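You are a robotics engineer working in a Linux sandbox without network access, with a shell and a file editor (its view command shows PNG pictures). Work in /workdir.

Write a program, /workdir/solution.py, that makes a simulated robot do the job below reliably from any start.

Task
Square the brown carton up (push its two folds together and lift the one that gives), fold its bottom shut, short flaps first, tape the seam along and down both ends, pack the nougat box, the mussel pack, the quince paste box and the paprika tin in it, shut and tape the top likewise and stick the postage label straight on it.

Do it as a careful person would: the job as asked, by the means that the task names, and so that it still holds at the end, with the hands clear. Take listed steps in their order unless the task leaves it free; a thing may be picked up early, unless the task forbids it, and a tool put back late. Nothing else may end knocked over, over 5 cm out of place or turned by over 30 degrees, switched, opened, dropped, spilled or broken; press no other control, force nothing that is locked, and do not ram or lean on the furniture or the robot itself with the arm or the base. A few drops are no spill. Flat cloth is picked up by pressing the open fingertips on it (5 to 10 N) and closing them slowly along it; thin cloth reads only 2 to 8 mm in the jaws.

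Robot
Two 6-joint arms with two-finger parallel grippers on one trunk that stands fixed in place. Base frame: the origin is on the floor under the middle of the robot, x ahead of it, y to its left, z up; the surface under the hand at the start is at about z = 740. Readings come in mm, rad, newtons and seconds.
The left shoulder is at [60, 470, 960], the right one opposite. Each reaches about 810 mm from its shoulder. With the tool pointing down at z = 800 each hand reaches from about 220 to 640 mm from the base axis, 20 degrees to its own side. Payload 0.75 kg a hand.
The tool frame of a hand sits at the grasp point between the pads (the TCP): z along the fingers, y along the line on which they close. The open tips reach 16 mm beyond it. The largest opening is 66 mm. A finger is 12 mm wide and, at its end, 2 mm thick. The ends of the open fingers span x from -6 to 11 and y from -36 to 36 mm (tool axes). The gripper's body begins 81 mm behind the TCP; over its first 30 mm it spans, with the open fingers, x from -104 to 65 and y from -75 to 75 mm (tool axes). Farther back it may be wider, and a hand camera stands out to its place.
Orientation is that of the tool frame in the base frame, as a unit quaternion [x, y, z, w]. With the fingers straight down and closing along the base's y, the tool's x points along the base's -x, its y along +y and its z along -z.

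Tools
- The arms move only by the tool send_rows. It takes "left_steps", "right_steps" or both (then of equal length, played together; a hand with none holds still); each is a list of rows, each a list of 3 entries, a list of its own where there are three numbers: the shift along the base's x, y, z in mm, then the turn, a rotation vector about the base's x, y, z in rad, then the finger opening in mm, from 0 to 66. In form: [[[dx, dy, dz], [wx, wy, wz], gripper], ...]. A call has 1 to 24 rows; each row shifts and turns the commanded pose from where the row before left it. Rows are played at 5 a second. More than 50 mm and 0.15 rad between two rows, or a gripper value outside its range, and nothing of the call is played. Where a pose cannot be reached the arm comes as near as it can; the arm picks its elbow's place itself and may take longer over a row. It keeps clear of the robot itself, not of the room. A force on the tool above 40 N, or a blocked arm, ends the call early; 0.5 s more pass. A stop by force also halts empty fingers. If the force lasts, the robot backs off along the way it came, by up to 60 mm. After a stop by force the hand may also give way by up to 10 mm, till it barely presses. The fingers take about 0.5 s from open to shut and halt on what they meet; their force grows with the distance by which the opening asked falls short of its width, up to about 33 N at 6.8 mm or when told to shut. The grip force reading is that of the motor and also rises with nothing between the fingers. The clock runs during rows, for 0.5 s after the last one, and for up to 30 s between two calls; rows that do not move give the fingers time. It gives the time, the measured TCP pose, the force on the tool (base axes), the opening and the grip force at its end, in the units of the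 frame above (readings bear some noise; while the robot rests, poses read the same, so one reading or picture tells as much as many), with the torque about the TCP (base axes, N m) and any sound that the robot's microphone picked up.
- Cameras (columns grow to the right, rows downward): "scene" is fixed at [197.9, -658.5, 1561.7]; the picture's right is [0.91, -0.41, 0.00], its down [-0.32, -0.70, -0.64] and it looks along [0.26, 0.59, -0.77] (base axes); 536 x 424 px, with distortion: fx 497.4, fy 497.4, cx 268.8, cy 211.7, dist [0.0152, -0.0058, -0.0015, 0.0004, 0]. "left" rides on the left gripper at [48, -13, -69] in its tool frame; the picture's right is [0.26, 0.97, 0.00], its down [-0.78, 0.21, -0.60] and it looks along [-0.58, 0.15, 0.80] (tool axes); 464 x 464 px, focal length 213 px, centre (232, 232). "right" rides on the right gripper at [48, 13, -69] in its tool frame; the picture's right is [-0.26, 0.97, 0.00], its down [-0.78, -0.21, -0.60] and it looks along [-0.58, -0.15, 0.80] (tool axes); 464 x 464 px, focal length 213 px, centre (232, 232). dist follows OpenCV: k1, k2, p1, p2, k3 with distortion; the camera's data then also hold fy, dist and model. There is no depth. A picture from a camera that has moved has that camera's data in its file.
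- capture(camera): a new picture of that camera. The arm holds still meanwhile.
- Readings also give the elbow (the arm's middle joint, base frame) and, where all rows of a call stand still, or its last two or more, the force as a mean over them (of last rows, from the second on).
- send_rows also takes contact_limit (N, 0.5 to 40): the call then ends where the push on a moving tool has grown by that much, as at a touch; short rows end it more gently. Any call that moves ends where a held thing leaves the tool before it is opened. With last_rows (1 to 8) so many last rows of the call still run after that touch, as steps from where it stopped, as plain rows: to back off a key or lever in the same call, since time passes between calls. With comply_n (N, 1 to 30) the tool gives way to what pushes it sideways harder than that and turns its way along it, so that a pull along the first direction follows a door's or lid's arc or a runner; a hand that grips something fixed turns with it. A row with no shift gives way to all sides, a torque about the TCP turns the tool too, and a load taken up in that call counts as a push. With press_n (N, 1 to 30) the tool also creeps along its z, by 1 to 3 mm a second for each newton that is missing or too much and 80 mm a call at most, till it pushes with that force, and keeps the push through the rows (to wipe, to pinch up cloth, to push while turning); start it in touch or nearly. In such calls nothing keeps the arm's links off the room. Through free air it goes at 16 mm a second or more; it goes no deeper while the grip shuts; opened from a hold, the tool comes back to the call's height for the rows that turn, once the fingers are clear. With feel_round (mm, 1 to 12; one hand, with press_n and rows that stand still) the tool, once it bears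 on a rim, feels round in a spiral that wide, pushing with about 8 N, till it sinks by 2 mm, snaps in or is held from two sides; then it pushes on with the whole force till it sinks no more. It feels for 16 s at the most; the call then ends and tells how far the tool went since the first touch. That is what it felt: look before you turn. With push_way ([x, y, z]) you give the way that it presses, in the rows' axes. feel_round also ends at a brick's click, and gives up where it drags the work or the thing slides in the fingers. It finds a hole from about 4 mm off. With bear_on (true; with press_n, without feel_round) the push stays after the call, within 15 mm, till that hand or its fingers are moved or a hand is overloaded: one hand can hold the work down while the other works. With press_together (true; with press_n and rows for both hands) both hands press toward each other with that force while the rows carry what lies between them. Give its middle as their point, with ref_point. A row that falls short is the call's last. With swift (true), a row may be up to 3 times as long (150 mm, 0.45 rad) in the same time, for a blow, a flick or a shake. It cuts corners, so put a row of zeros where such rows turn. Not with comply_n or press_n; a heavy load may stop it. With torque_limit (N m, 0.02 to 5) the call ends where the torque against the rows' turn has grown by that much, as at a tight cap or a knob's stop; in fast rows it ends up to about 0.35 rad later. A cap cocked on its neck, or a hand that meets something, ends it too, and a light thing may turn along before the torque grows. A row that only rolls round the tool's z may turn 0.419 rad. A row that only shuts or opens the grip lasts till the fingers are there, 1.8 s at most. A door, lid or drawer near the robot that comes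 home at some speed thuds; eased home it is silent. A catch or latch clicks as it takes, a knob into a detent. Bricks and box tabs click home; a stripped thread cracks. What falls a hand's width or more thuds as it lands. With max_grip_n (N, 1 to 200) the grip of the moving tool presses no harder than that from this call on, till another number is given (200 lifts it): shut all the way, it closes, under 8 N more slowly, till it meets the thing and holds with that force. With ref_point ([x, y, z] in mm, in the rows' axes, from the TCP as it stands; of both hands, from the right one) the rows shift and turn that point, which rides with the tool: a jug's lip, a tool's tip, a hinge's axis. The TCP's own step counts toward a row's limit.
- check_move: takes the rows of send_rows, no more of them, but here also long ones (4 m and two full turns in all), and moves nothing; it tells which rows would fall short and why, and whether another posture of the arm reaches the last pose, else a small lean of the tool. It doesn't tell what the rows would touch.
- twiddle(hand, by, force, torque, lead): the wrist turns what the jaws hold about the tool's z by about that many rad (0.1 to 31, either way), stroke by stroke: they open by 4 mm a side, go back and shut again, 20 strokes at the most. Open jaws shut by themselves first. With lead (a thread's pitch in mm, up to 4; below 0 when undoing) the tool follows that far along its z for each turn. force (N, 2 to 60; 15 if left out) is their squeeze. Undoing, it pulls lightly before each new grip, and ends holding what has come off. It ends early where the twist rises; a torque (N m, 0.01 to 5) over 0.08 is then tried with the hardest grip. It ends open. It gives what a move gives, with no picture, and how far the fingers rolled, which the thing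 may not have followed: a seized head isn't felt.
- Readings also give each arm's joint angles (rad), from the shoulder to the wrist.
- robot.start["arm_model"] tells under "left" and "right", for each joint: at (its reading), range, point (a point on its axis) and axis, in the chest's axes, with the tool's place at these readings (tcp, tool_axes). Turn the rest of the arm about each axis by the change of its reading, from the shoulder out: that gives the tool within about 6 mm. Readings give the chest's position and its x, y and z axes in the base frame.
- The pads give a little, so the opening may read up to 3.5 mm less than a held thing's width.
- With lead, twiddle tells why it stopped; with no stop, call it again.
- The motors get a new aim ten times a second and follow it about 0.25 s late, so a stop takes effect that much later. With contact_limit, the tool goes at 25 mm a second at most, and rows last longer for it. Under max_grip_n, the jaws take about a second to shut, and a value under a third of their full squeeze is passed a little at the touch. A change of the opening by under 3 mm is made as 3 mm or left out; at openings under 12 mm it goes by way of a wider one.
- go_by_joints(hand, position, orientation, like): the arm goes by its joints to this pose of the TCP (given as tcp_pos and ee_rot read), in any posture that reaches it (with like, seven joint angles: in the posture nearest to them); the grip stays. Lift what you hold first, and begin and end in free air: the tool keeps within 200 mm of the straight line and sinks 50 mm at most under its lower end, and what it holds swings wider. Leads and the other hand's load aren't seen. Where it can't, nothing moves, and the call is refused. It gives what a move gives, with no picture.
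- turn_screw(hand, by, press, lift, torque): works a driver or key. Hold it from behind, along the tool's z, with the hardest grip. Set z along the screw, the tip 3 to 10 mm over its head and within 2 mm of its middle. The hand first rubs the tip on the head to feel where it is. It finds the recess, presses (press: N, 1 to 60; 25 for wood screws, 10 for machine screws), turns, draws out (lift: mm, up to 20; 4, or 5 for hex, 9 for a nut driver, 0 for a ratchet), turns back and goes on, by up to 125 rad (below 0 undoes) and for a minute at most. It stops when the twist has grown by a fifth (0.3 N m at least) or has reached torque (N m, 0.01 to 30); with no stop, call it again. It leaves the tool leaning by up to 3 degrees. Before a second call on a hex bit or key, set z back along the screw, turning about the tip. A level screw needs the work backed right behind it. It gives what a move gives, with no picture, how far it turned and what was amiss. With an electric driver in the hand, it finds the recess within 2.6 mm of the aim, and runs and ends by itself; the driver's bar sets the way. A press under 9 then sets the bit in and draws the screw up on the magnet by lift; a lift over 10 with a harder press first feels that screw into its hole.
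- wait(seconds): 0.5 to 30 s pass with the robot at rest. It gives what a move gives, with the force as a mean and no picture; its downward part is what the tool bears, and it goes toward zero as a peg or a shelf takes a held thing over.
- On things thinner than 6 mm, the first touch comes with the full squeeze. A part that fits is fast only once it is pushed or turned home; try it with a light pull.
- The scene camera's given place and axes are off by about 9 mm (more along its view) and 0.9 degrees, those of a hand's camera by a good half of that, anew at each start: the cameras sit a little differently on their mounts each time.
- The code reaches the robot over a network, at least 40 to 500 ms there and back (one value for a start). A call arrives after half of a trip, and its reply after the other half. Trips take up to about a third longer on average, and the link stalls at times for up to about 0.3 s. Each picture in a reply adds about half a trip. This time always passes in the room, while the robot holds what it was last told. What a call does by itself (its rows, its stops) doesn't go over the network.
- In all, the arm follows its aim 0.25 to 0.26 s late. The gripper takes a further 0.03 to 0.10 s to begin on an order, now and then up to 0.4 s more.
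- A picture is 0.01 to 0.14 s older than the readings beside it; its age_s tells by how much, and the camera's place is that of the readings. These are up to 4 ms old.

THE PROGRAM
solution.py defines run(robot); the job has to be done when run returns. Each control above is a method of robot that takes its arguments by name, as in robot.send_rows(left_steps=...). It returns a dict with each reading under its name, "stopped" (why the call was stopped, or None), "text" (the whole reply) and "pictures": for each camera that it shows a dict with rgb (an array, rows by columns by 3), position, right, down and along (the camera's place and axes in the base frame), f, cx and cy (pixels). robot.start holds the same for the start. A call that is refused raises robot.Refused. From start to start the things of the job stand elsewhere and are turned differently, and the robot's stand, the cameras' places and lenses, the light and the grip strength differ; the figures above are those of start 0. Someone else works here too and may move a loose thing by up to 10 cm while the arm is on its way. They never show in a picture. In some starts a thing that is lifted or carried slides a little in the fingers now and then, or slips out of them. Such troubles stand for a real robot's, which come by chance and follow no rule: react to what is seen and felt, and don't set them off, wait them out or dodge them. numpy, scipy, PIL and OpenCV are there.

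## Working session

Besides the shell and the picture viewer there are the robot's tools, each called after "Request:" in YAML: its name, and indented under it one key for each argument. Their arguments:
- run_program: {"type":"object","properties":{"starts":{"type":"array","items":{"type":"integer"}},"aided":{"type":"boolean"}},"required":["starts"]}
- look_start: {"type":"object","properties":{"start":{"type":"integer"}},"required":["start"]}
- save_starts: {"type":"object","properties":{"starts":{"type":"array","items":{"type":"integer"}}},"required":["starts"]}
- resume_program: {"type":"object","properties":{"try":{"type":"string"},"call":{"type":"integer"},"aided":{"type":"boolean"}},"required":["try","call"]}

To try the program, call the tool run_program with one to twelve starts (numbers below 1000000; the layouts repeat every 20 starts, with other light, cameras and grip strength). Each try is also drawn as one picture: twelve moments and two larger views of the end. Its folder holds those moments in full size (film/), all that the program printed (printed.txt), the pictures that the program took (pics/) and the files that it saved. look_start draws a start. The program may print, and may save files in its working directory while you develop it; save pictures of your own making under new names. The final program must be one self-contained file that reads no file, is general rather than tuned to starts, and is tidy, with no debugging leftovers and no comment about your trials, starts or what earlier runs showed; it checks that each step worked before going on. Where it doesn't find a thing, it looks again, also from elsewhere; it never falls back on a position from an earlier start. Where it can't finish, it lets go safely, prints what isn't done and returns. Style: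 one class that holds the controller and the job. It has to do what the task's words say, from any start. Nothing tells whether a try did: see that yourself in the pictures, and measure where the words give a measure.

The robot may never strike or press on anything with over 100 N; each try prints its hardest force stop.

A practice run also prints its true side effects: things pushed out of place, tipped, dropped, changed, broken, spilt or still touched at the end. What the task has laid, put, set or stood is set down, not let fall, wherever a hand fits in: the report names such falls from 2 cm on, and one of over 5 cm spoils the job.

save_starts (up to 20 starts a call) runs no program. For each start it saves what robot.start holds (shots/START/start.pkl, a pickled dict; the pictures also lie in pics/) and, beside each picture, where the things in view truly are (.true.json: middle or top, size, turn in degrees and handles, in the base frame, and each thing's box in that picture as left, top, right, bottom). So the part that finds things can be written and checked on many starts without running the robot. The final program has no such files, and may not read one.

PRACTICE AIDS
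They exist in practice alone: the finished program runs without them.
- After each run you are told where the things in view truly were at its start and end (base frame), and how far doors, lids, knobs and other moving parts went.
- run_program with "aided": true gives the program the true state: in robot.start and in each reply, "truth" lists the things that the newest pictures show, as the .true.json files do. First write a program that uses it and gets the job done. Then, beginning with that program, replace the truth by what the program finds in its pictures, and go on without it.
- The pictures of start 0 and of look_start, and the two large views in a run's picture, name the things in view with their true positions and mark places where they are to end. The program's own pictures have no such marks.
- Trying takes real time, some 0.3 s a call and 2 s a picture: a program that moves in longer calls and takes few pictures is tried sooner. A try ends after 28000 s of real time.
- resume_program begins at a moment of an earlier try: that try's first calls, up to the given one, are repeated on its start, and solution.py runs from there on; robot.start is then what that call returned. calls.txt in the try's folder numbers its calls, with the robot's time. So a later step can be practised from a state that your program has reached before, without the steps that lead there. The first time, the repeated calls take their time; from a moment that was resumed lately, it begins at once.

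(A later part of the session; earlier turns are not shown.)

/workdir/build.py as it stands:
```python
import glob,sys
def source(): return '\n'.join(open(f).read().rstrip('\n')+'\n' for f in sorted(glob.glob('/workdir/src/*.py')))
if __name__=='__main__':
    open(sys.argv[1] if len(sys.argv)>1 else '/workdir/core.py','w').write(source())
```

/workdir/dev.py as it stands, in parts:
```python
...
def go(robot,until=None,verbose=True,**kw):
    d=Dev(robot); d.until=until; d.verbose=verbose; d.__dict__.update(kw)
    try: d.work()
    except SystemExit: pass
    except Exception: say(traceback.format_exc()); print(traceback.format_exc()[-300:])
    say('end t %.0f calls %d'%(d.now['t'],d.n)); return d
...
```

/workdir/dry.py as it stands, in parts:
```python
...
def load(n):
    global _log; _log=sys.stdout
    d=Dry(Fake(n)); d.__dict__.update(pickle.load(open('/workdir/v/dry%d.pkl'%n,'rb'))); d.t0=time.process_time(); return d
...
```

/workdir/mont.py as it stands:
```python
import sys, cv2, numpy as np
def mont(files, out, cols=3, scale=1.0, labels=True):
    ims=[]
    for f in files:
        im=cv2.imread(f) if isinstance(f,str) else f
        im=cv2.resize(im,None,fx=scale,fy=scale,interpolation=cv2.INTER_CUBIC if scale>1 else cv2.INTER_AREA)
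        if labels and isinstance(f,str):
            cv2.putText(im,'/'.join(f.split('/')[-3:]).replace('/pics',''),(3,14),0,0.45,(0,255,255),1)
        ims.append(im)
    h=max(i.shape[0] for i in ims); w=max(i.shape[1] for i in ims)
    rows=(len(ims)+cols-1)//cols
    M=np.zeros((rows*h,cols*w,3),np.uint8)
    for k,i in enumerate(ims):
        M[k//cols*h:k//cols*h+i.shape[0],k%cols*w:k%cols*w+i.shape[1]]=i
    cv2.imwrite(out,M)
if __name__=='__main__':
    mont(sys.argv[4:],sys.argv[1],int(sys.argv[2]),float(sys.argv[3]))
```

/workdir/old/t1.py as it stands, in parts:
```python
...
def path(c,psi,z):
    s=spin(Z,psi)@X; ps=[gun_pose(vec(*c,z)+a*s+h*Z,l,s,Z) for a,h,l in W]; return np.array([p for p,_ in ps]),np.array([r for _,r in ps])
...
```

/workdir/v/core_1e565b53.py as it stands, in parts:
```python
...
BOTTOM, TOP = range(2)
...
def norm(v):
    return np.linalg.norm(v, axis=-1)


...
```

```bash
cd /workdir; awk '$2>1380 && $2<1800' runs/122_start211/calls.txt | awk '{printf "%s:%s:%s ", $1,$2,substr($4,1,1)}'; ls runs/122_start211/pics | sort -n | tail -90 | grep png | tr '\n' ' '
```

```text
779:1380.4:s 780:1381.4:s 781:1381.5:c 782:1383.5:s 783:1383.6:c 784:1383.8:c 785:1387.8:s 786:1391.8:s 787:1392.8:s 788:1393.8:s 789:1393.9:c 790:1394.1:c 791:1394.2:c 792:1396.6:s 793:1401.4:s 794:1402.8:s 795:1404.8:s 796:1406.4:s 797:1408.0:s 798:1411.0:s 799:1413.0:s 800:1413.1:c 801:1416.0:s 802:1417.6:s 803:1417.6:c 804:1417.8:c 805:1421.3:s 806:1424.8:s 807:1425.7:s 808:1426.7:s 809:1426.8:c 810:1427.0:c 811:1427.1:c 812:1429.0:s 813:1432.0:s 814:1433.4:s 815:1436.2:s 816:1437.6:s 817:1439.0:s 818:1443.0:s 819:1443.1:c 820:1443.2:c 821:1447.1:s 822:1447.2:c 823:1447.4:c 824:1454.2:s 825:1458.8:s 826:1458.9:c 827:1460.0:s 828:1460.0:c 829:1461.3:s 830:1462.3:s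 831:1463.3:s 832:1464.3:s 833:1465.9:s 834:1467.7:s 835:1469.1:s 836:1471.1:s 837:1472.3:s 838:1473.7:s 839:1474.7:s 840:1475.7:s 841:1477.1:s 842:1478.7:s 843:1480.2:s 844:1481.2:s 845:1481.3:c 846:1482.6:s 847:1483.6:s 848:1484.6:s 849:1486.2:s 850:1488.0:s 851:1489.5:s 852:1491.5:s 853:1492.5:s 854:1493.9:s 855:1495.0:s 856:1496.0:s 857:1497.4:s 858:1499.0:s 859:1500.5:s 860:1501.5:s 861:1501.7:c 862:1502.9:s 863:1503.9:s 864:1504.9:s 865:1506.5:s 866:1508.3:s 867:1509.7:s 868:1511.7:s 869:1513.9:s 870:1515.1:s 871:1516.7:s 872:1517.9:s 873:1519.5:s 874:1520.5:s 875:1521.5:s 876:1522.9:s 877:1524.5:s 878:1526.2:s 879:1529.3:s 880:1531.3:s 881:1531.4:c 882:1533.3:g 883:1535.7:s 884:1535.8:c 885:1536.0:c 886:1539.7:s 887:1543.0:s 888:1543.9:s 889:1544.9:s 890:1545.9:s 891:1546.0:c 892:1546.2:c 893:1546.4:c 894:1548.2:s 895:1551.0:s 896:1552.5:s 897:1555.3:s 898:1556.7:s 899:1558.2:s 900:1559.6:s 901:1559.6:c 902:1559.8:c 903:1562.6:s 904:1562.7:c 905:1562.8:c 906:1566.8:g 907:1567.8:s 908:1567.8:c 909:1569.4:s 910:1570.3:s 911:1571.3:s 912:1572.3:s 913:1573.9:s 914:1575.7:s 915:1577.1:s 916:1579.1:s 917:1580.1:s 918:1581.5:s 919:1582.5:s 920:1583.5:s 921:1584.9:s 922:1586.5:s 923:1588.1:s 924:1589.1:s 925:1589.2:c 926:1590.5:s 927:1592.1:s 928:1594.0:s 929:1595.4:s 930:1597.4:s 931:1598.4:s 932:1599.8:s 933:1600.8:s 934:1601.8:s 935:1603.4:s 936:1605.2:s 937:1606.8:s 938:1607.8:s 939:1607.9:c 940:1609.1:s 941:1610.1:s 942:1611.7:s 943:1612.7:s 944:1614.5:s 945:1615.9:s 946:1617.9:s 947:1620.1:s 948:1621.1:s 949:1622.7:s 950:1623.7:s 951:1625.1:s 952:1626.1:s 953:1627.1:s 954:1628.5:s 955:1630.1:s 956:1631.7:s 957:1634.8:s 958:1636.8:s 959:1636.8:c 960:1638.8:s 961:1641.2:g 962:1642.0:s 963:1642.0:c 964:1642.2:c 965:1645.9:s 966:1649.1:s 967:1650.1:s 968:1651.1:s 969:1652.1:s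 970:1652.2:c 971:1652.3:c 972:1652.5:c 973:1654.4:s 974:1657.2:s 975:1658.6:s 976:1661.4:s 977:1662.8:s 978:1664.2:s 979:1665.6:s 980:1665.7:c 981:1665.8:c 982:1668.5:s 983:1668.6:c 984:1668.8:c 985:1672.7:g 986:1673.5:s 987:1673.6:c 988:1674.9:s 989:1676.5:s 990:1677.5:s 991:1678.4:s 992:1680.4:s 993:1681.8:s 994:1683.8:s 995:1684.8:s 996:1686.4:s 997:1687.4:s 998:1688.4:s 999:1689.4:s 1000:1690.8:s 1001:1692.4:s 1002:1694.0:s 1003:1695.0:s 1004:1695.1:c 1005:1696.5:s 1006:1697.5:s 1007:1698.4:s 1008:1700.0:s 1009:1701.1:s 1010:1702.1:s 1011:1704.1:s 1012:1705.5:s 1013:1707.5:s 1014:1708.5:s 1015:1709.9:s 1016:1710.9:s 1017:1711.9:s 1018:1713.3:s 1019:1714.9:s 1020:1716.5:s 1021:1717.5:s 1022:1717.6:c 1023:1718.9:s 1024:1720.5:s 1025:1722.3:s 1026:1723.7:s 1027:1725.7:s 1028:1727.9:s 1029:1728.9:s 1030:1730.5:s 1031:1731.5:s 1032:1732.9:s 1033:1733.9:s 1034:1734.9:s 1035:1736.3:s 1036:1737.9:s 1037:1739.5:s 1038:1742.5:s 1039:1744.5:s 1040:1744.6:c 1041:1746.1:s 1042:1748.1:g 1043:1748.9:s 1044:1749.0:c 1045:1749.3:c 1046:1752.9:s 1047:1756.2:s 1048:1757.1:s 1049:1758.1:s 1050:1758.2:c 1051:1758.4:c 1052:1758.5:c 1053:1760.4:s 1054:1763.3:s 1055:1764.7:s 1056:1767.5:s 1057:1768.8:s 1058:1770.2:s 1059:1771.7:s 1060:1771.7:c 1061:1771.9:c 1062:1774.6:s 1063:1774.7:c 1064:1774.8:c 1065:1778.8:g 1066:1779.6:s 1067:1779.7:c 1068:1781.0:s 1069:1782.0:s 1070:1783.6:s 1071:1784.6:s 1072:1785.6:s 1073:1786.6:s 1074:1788.3:s 1075:1789.8:s 1076:1791.8:s 1077:1797.3:s 1078:1798.5:s 1015_right.png 1016_scene.png 1018_right.png 1019_scene.png 1022_right.png 1039_right.png 1057_right.png 1075_left.png 1079_right.png 1080_scene.png 1085_left.png 1086_right.png 1087_scene.png 1095_right.png 1096_scene.png 1098_right.png 1099_scene.png 1102_right.png 1146_left.png 1149_right.png 1150_scene.png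 1152_right.png 1157_right.png 1161_left.png 1162_right.png 1163_scene.png 1173_left.png 1175_right.png 1176_scene.png 1178_left.png 1183_left.png 1184_right.png 1185_scene.png 1198_left.png 1200_right.png 1201_scene.png 1203_left.png 1205_right.png 1206_scene.png 1257_left.png 1259_right.png 1260_scene.png 1262_left.png 1264_right.png 1265_scene.png 
```

```bash
cd /workdir; awk '$2>1270 && $2<1382' runs/122_start211/calls.txt | awk '{printf "%s:%s:%s ", $1,$2,substr($4,1,1)}'; echo; awk '$2>1795 && $2<1900' runs/122_start211/calls.txt | awk '{printf "%s:%s:%s ", $1,$2,substr($4,1,1)}'; echo; grep -v "send_rows$\|capture$\|go_by_joints$\|wait$" runs/122_start211/calls.txt | head; python3 - <<'EOF'
import glob,os,re
fs=sorted(glob.glob('/workdir/runs/122_start211/pics/*.png'),key=lambda f:int(os.path.basename(f).split('_')[0]))
print([os.path.basename(f)[:-4] for f in fs if 740<int(os.path.basename(f).split('_')[0])<1110])
EOF
```

```text
717:1271.7:s 718:1273.3:s 719:1274.9:s 720:1278.4:s 721:1278.5:c 722:1280.2:s 723:1280.3:c 724:1280.4:c 725:1292.0:s 726:1293.0:s 727:1294.0:s 728:1294.1:c 729:1294.2:c 730:1294.4:c 731:1296.0:s 732:1297.4:s 733:1300.8:s 734:1302.2:s 735:1303.2:s 736:1307.3:s 737:1307.4:c 738:1310.1:s 739:1310.2:c 740:1310.3:c 741:1316.1:s 742:1320.5:s 743:1321.5:s 744:1321.6:c 745:1321.8:c 746:1321.9:c 747:1324.1:s 748:1325.1:s 749:1326.1:s 750:1331.3:s 751:1332.6:s 752:1333.6:s 753:1335.1:s 754:1335.9:s 755:1340.5:w 756:1341.9:s 757:1343.5:s 758:1346.9:s 759:1350.9:s 760:1351.0:c 761:1353.2:s 762:1353.3:c 763:1353.5:c 764:1358.7:s 765:1359.7:s 766:1360.7:s 767:1361.7:s 768:1361.8:c 769:1361.9:c 770:1362.1:c 771:1363.7:s 772:1364.6:s 773:1369.8:s 774:1371.0:s 775:1372.0:s 776:1372.8:s 777:1377.4:w 778:1378.8:s 779:1380.4:s 780:1381.4:s 781:1381.5:c 
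1077:1797.3:s 1078:1798.5:s 1079:1800.1:s 1080:1801.2:s 1081:1802.1:s 1082:1803.1:s 1083:1806.3:s 1084:1808.7:s 1085:1810.1:s 1086:1811.1:s 1087:1812.7:s 1088:1814.8:s 1089:1815.8:s 1090:1818.3:s 1091:1819.6:s 1092:1824.8:s 1093:1826.8:s 1094:1828.2:s 1095:1829.2:s 1096:1831.2:s 1097:1835.0:s 1098:1838.5:s 1099:1840.0:s 1100:1841.2:s 1101:1842.5:s 1102:1848.0:s 1103:1849.2:s 1104:1850.6:s 1105:1851.6:s 1106:1852.6:s 1107:1854.0:s 1108:1855.6:s 1109:1857.2:s 1110:1861.0:s 1111:1861.1:c 1112:1863.3:g 1113:1864.5:s 1114:1864.6:c 1115:1864.8:c 1116:1867.9:s 1117:1868.0:c 1118:1874.8:s 1119:1876.1:g 1120:1877.7:g 1121:1879.3:s 1122:1879.4:c 1123:1885.1:s 1124:1895.6:s 1125:1896.6:s 1126:1896.7:c 1127:1896.8:c 1128:1897.0:c 1129:1898.6:s 1130:1899.7:s 
['742_right', '755_right', '757_right', '758_scene', '762_left', '763_right', '764_scene', '771_left', '773_right', '774_scene', '778_left', '779_right', '780_scene', '794_left', '796_right', '797_scene', '802_left', '803_right', '804_scene', '815_left', '817_right', '818_scene', '823_left', '824_right', '825_scene', '834_left', '837_right', '838_scene', '843_left', '844_right', '845_scene', '853_right', '854_scene', '856_right', '857_scene', '860_right', '862_right', '879_right', '895_right', '916_left', '919_right', '920_scene', '926_left', '927_right', '928_scene', '936_right', '937_scene', '939_right', '940_scene', '943_right', '960_right', '974_right', '994_left', '998_right', '999_scene', '1005_left', '1006_right', '1007_scene', '1015_right', '1016_scene', '1018_right', '1019_scene', '1022_right', '1039_right', '1057_right', '1075_left', '1079_right', '1080_scene', '1085_left', '1086_right', '1087_scene', '1095_right', '1096_scene', '1098_right', '1099_scene', '1102_right']
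```

```bash
cd /workdir; P=runs/122_start211/pics; python3 mont.py v/m.png 4 0.9 $P/796_right.png $P/802_left.png $P/803_right.png $P/804_scene.png $P/815_left.png $P/817_right.png $P/818_scene.png $P/838_scene.png $P/853_right.png $P/854_scene.png $P/856_right.png $P/857_scene.png
```

```text
(no output)
```

View /workdir/v/m.png

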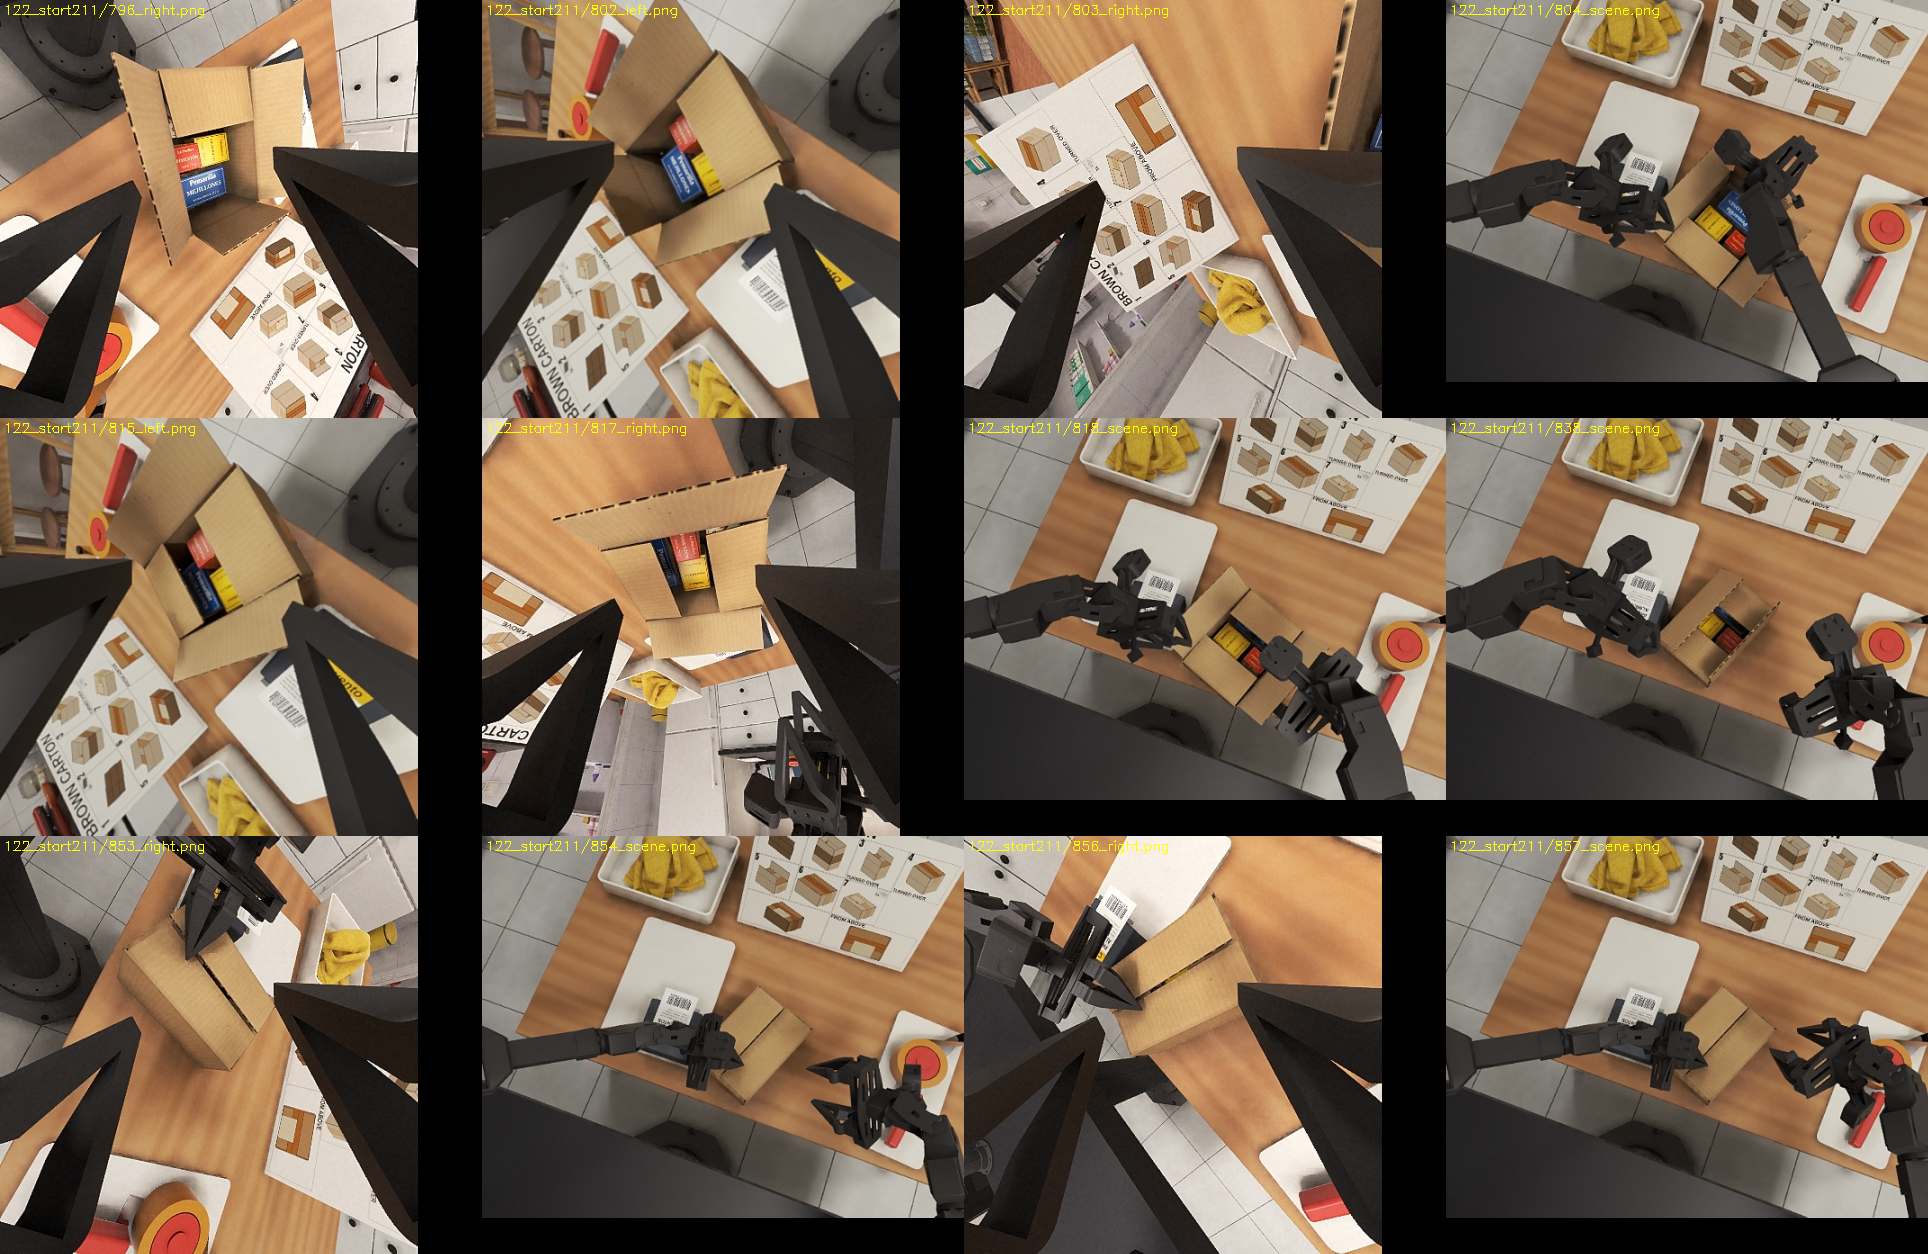

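```bash
cd /workdir; cat > tp.py <<'EOF'
"""lists the tape_cover picture pairs of a run: two right pictures in a row, low and close"""
import glob,os,sys,json,numpy as np
from mont import mont
out=[]
for r in sys.argv[1:]:
    fs=sorted(glob.glob('/workdir/runs/%s/pics/*.json'%r),key=lambda f:int(os.path.basename(f).split('_')[0]))
    J=[json.load(open(f)) for f in fs]
    for i in range(3,len(fs)-1):
        if 'right' in fs[i] and 'right' in fs[i+1] and 'scene' in fs[i-1] and all(900<J[k]['position'][2]<1030 for k in (i,i+1)) and 300<np.linalg.norm(np.subtract(J[i]['position'],J[i+1]['position']))<560 and 'scene' not in fs[min(i+2,len(fs)-1)]:
            out+=[fs[i][:-4]+'png',fs[i+1][:-4]+'png']
print(len(out)); mont(out,'/workdir/v/m.png',4 if len(out)<=16 else 6,0.9 if len(out)<=16 else 0.68)
EOF
python3 tp.py 122_start205 122_start214; sed -n '/^def tape_shares/,/^def /p' src/1*.py
```

```text
6
def tape_shares(carton, end, views):
    """For each half of an end's seam and each end wall's rim that is in sight, the share that is warmer than the card beside it."""
    along, up, across = carton.rot.T * [[1], [2 * end - 1], [1]]
    top, boxes, shares = carton.pos + up * (HINGE[FRONT] + BOARD / 2), carton_boxes(carton).values(), []
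    for way in (along, -along):
        for line, out in ((top + np.outer(np.linspace(5, HALF_LONG - 5, 12), way), up),
                          (top + HALF_LONG * way - np.outer(np.linspace(9, 34, 6), up), way)):
            points, seen = line + np.outer([-6, 0, 6, -58, 58], across)[:, None], []
            for view in views:
                pixels = project(view, points)
                known = (sample(view.clear, pixels) > 0.99) & ~hidden(points + 2 * out, view.pos, boxes)
                warmth = sample(view.tone, pixels)[..., 1:].sum(-1)
                if known[:3].mean() > 0.4 and known[3:].any() and unit(view.pos - line[0]) @ out > 0.25:
                    seen.append((warmth[:3][known[:3]] > np.median(warmth[3:][known[3:]]) + 0.09).mean())
            shares += sorted(seen)[-1:]
    return shares


def fit_carton(guess, views, reach=24.0, swing=12.0, loose=(), shear=0.0):
```

View /workdir/v/m.png

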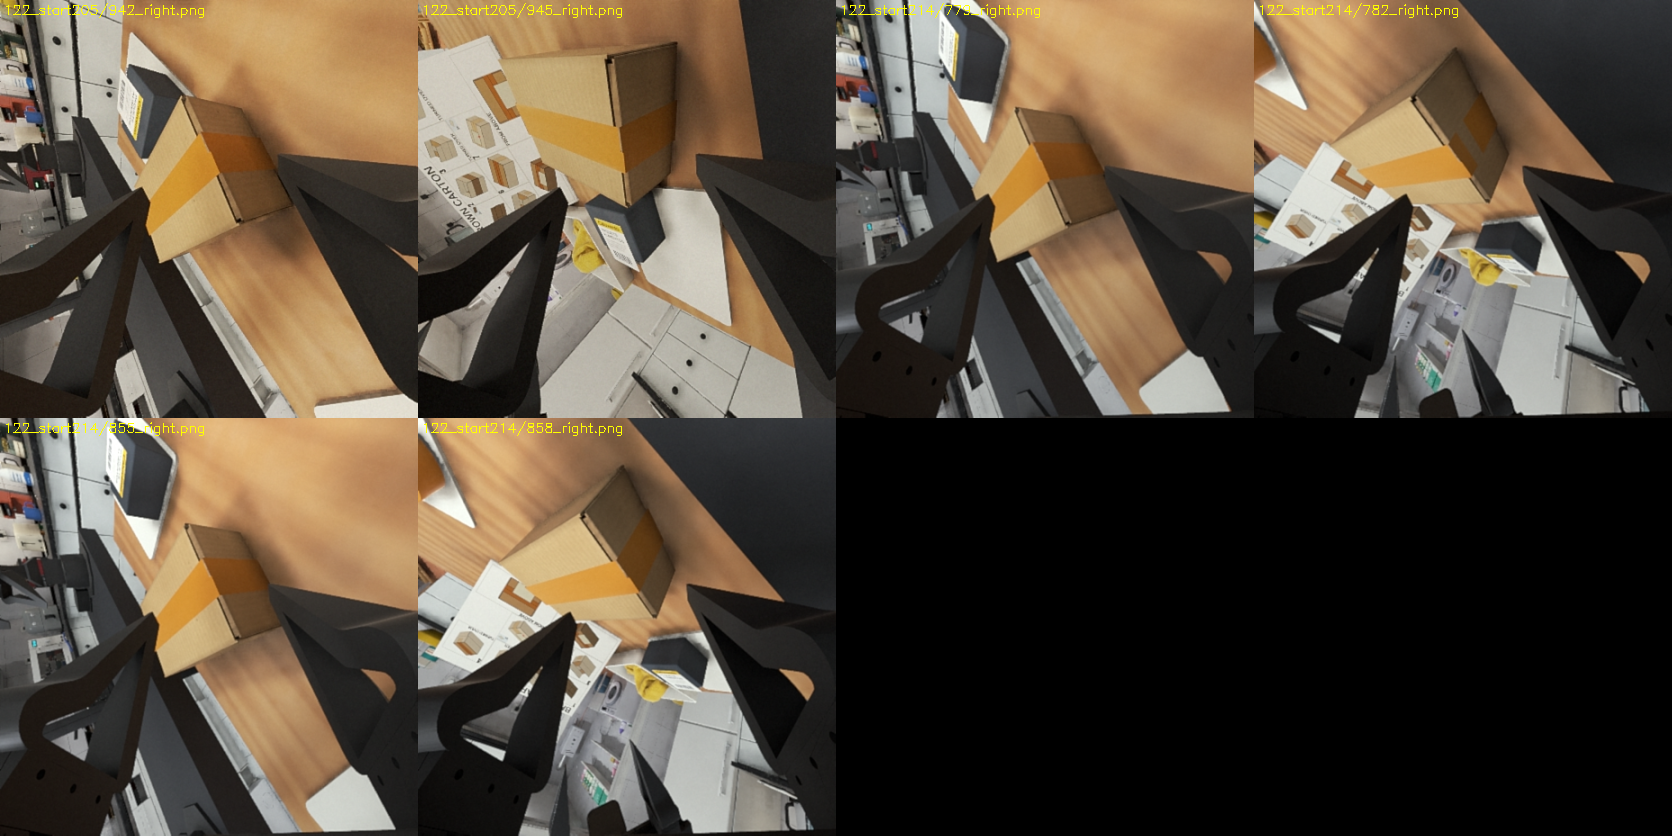

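```bash
cd /workdir; sed -i 's/<1030 for/<1110 for/' tp.py; python3 tp.py 122_start205 122_start214
```

```text
16
```

View /workdir/v/m.png

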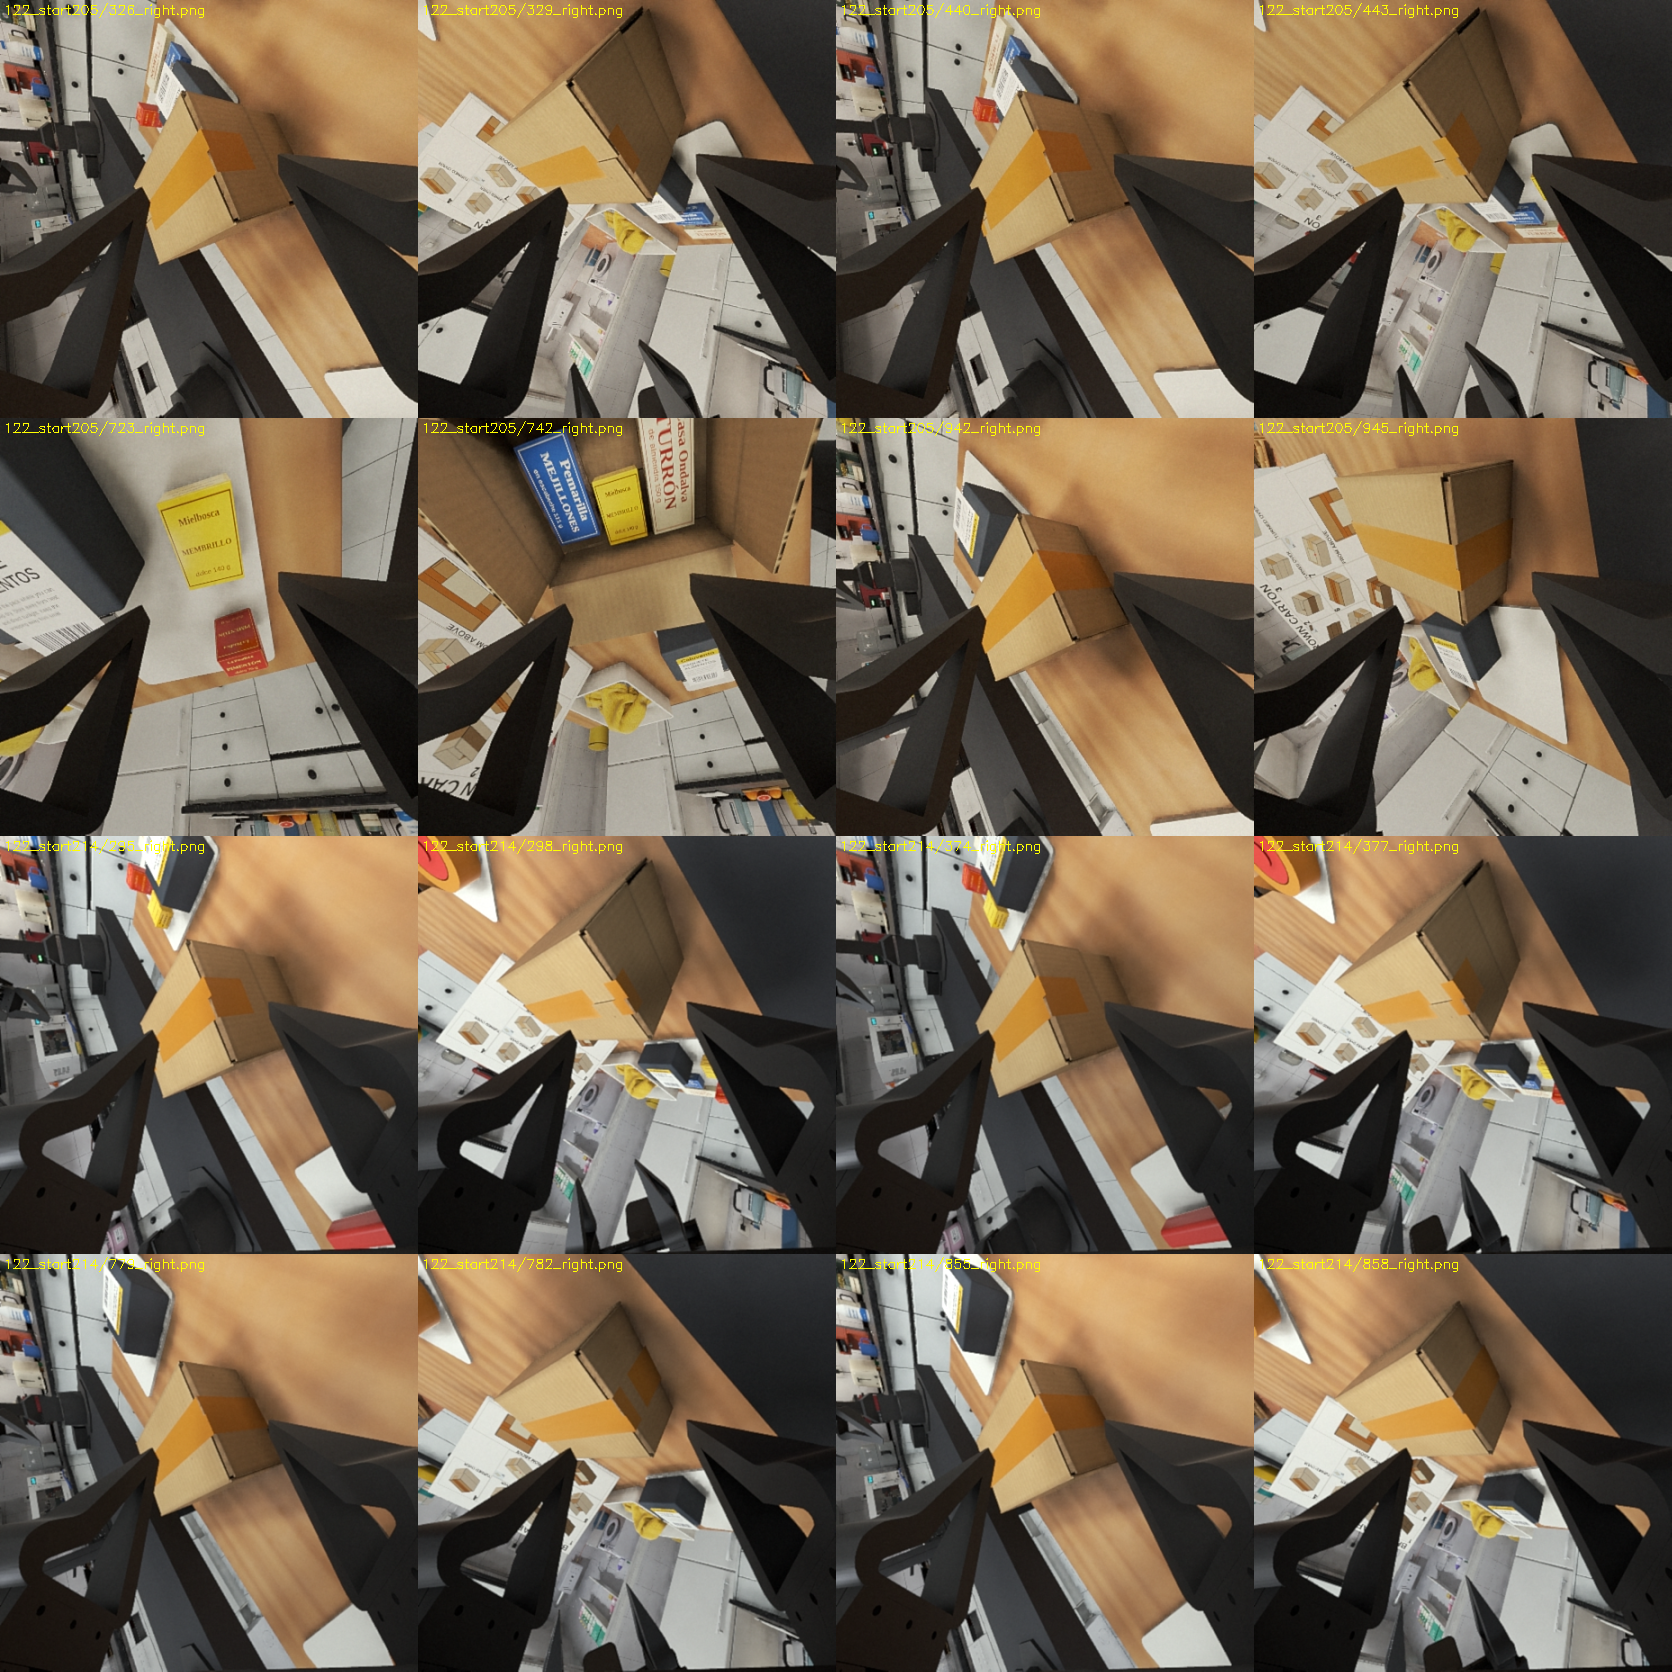

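```bash
cd /workdir; cat > tp.py <<'EOF'
"""tp.py near|far|both RUNS: the close looks at the tape"""
import glob,os,sys,json,numpy as np,cv2
from mont import mont
out=[]
for r in sys.argv[2:]:
  for d in sorted(glob.glob('/workdir/runs/'+r)):
    fs=sorted(glob.glob(d+'/pics/*.json'),key=lambda f:int(os.path.basename(f).split('_')[0]))
    J=[json.load(open(f)) for f in fs]; N=[int(os.path.basename(f).split('_')[0]) for f in fs]
    for i in range(3,len(fs)-1):
        if 'right' in fs[i] and 'right' in fs[i+1] and 'scene' in fs[i-1] and N[i+1]-N[i]<12 and all(900<J[k]['position'][2]<1110 for k in (i,i+1)) and 150<J[i]['position'][0]-J[i+1]['position'][0] and J[i]['along'][0]<0:
            for k in {'near':[i+1],'far':[i],'both':[i,i+1]}[sys.argv[1]]:
                im=cv2.imread(fs[k][:-4]+'png')[40:300,80:380].copy()
                cv2.putText(im,'%s %d'%(d.split('/')[-1].replace('start',''),N[k]),(3,14),0,0.5,(0,255,255),1); out.append(im)
print(len(out)); mont(out,'/workdir/v/m.png',6,1)
EOF
python3 tp.py near '122_*' '114_*'
```

```text
33
```

View /workdir/v/m.png

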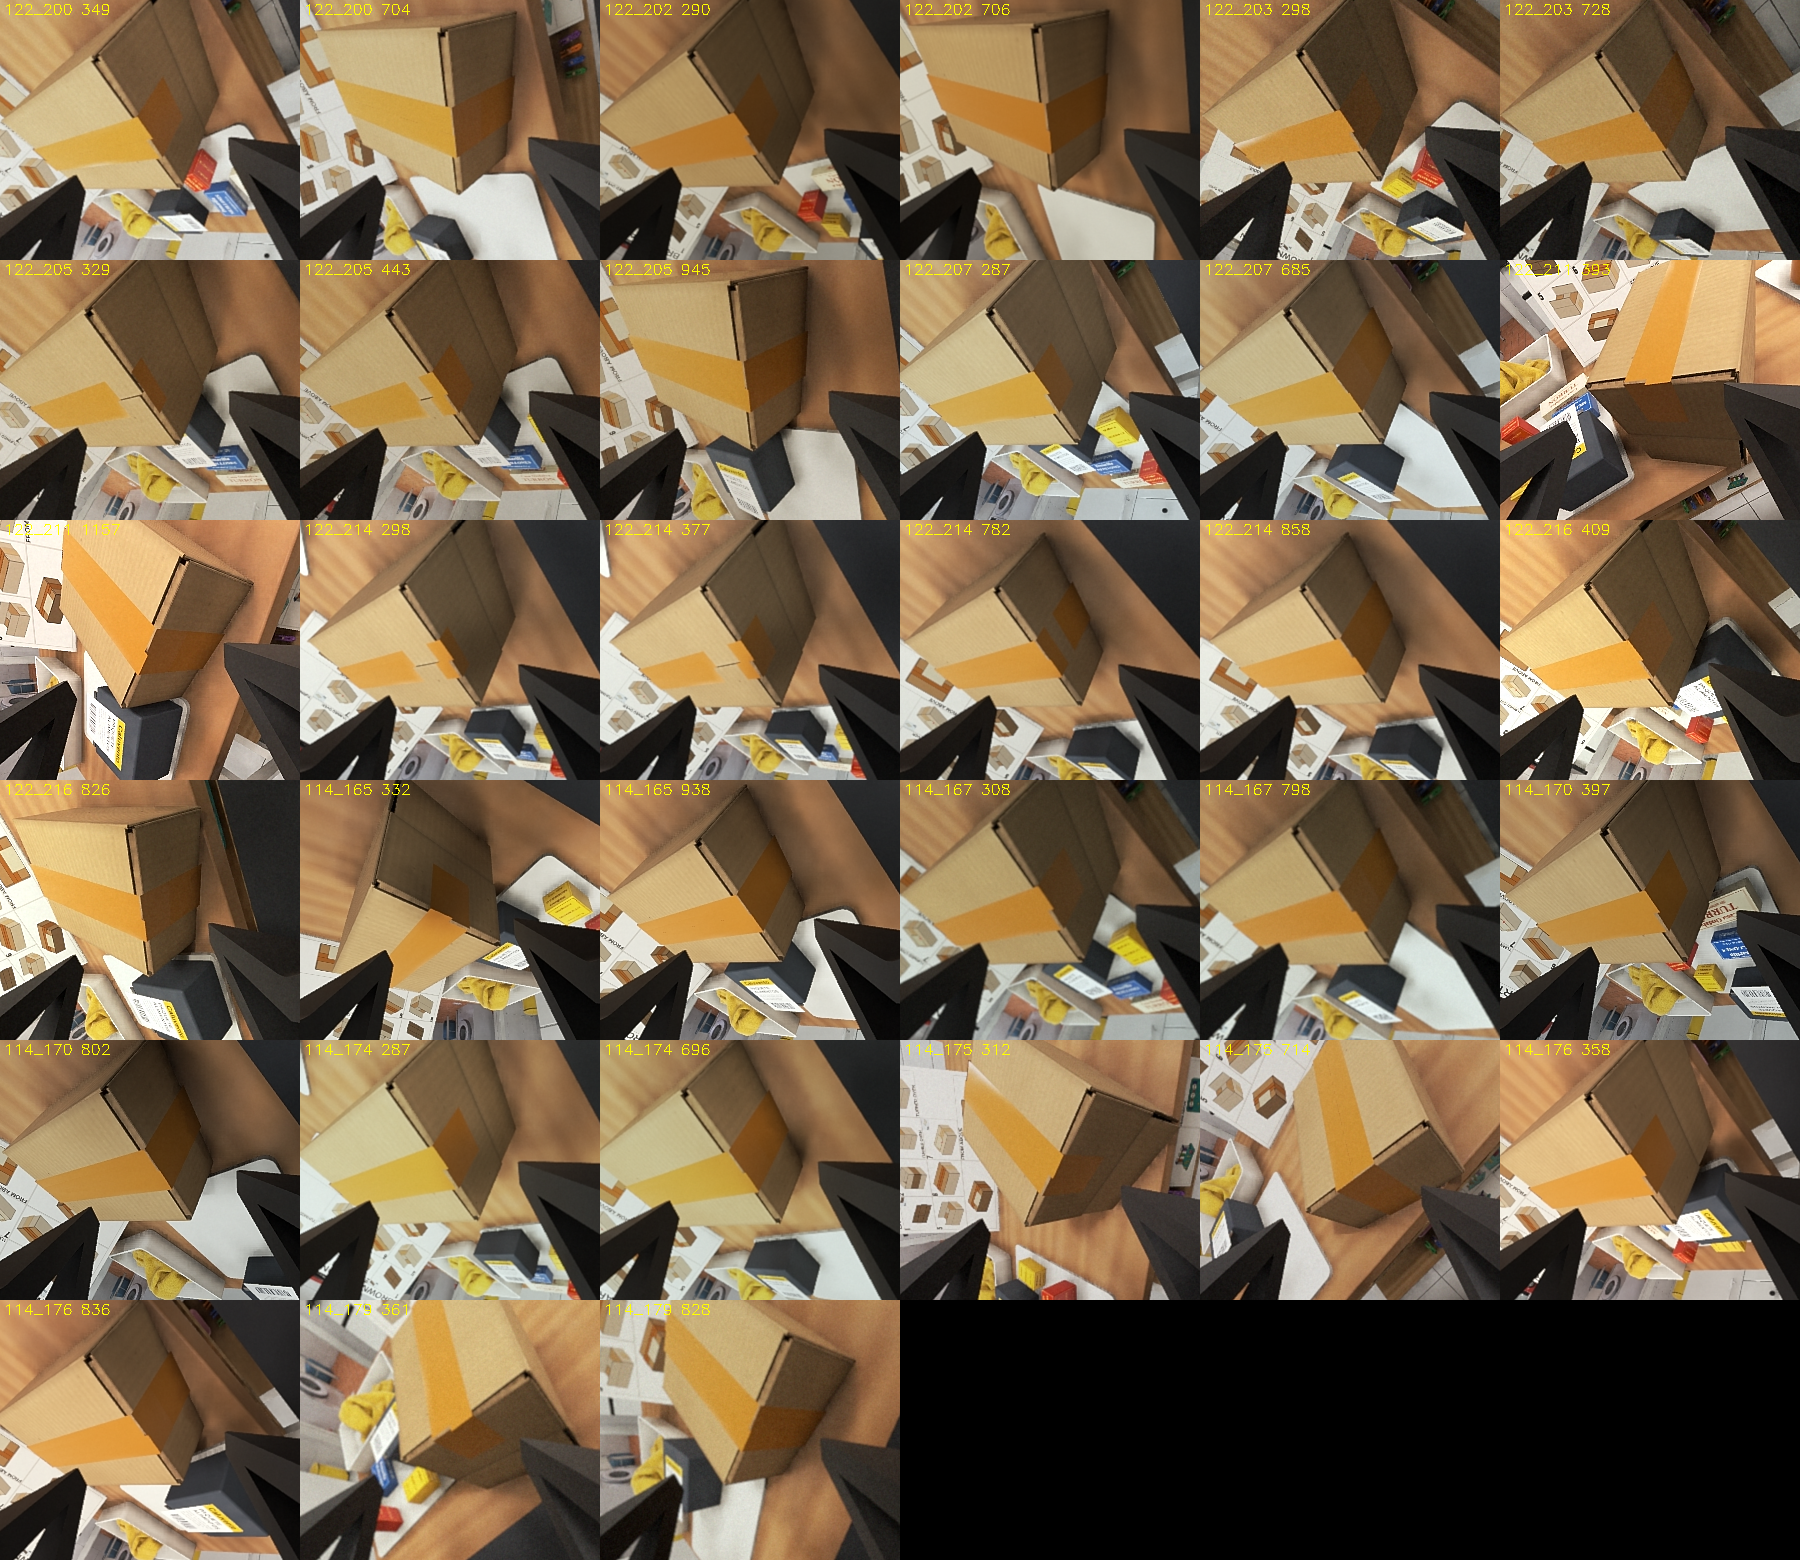

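```bash
cd /workdir; cp solution.py old/solution_122.py; cat > solution.py <<'EOF'
exec(open('/workdir/dev.py').read())
def run(robot): go(robot,probing=True,until=lambda s,n:BOTTOM in s.sealed or (n.startswith('seal') and BOTTOM in s.taped))
EOF
sed -n '/^def gun_pose/,/^def /p;/^def gun_hold/,/^def /p;/^def gun_load/,/^def /p' src/1*.py
```

```text
def gun_hold():
    """How the tool is turned in the gun's own axes while it holds the handle."""
    return frame(tilted(45, 0), x=X)


def gun_load():
def gun_load():
    return np.vstack([fill(b, 20) for b in gun_boxes(-GUN_GRIP @ gun_hold(), gun_hold().T).values()])


def gun_pose(carton, along, above, lean):
def gun_pose(carton, along, above, lean):
    """The tool pose that has the gun's roller at a place over the seam, with the gun leaning back by lean."""
    top, ahead, left = lid(carton)
    rot = spin(-left, float(lean)) @ np.column_stack([-Z, ahead, -left])
    return top + along * ahead + above * Z + rot @ (GUN_GRIP - ROLLER), rot @ gun_hold()

def solid(size, colour, step=9.0):
```

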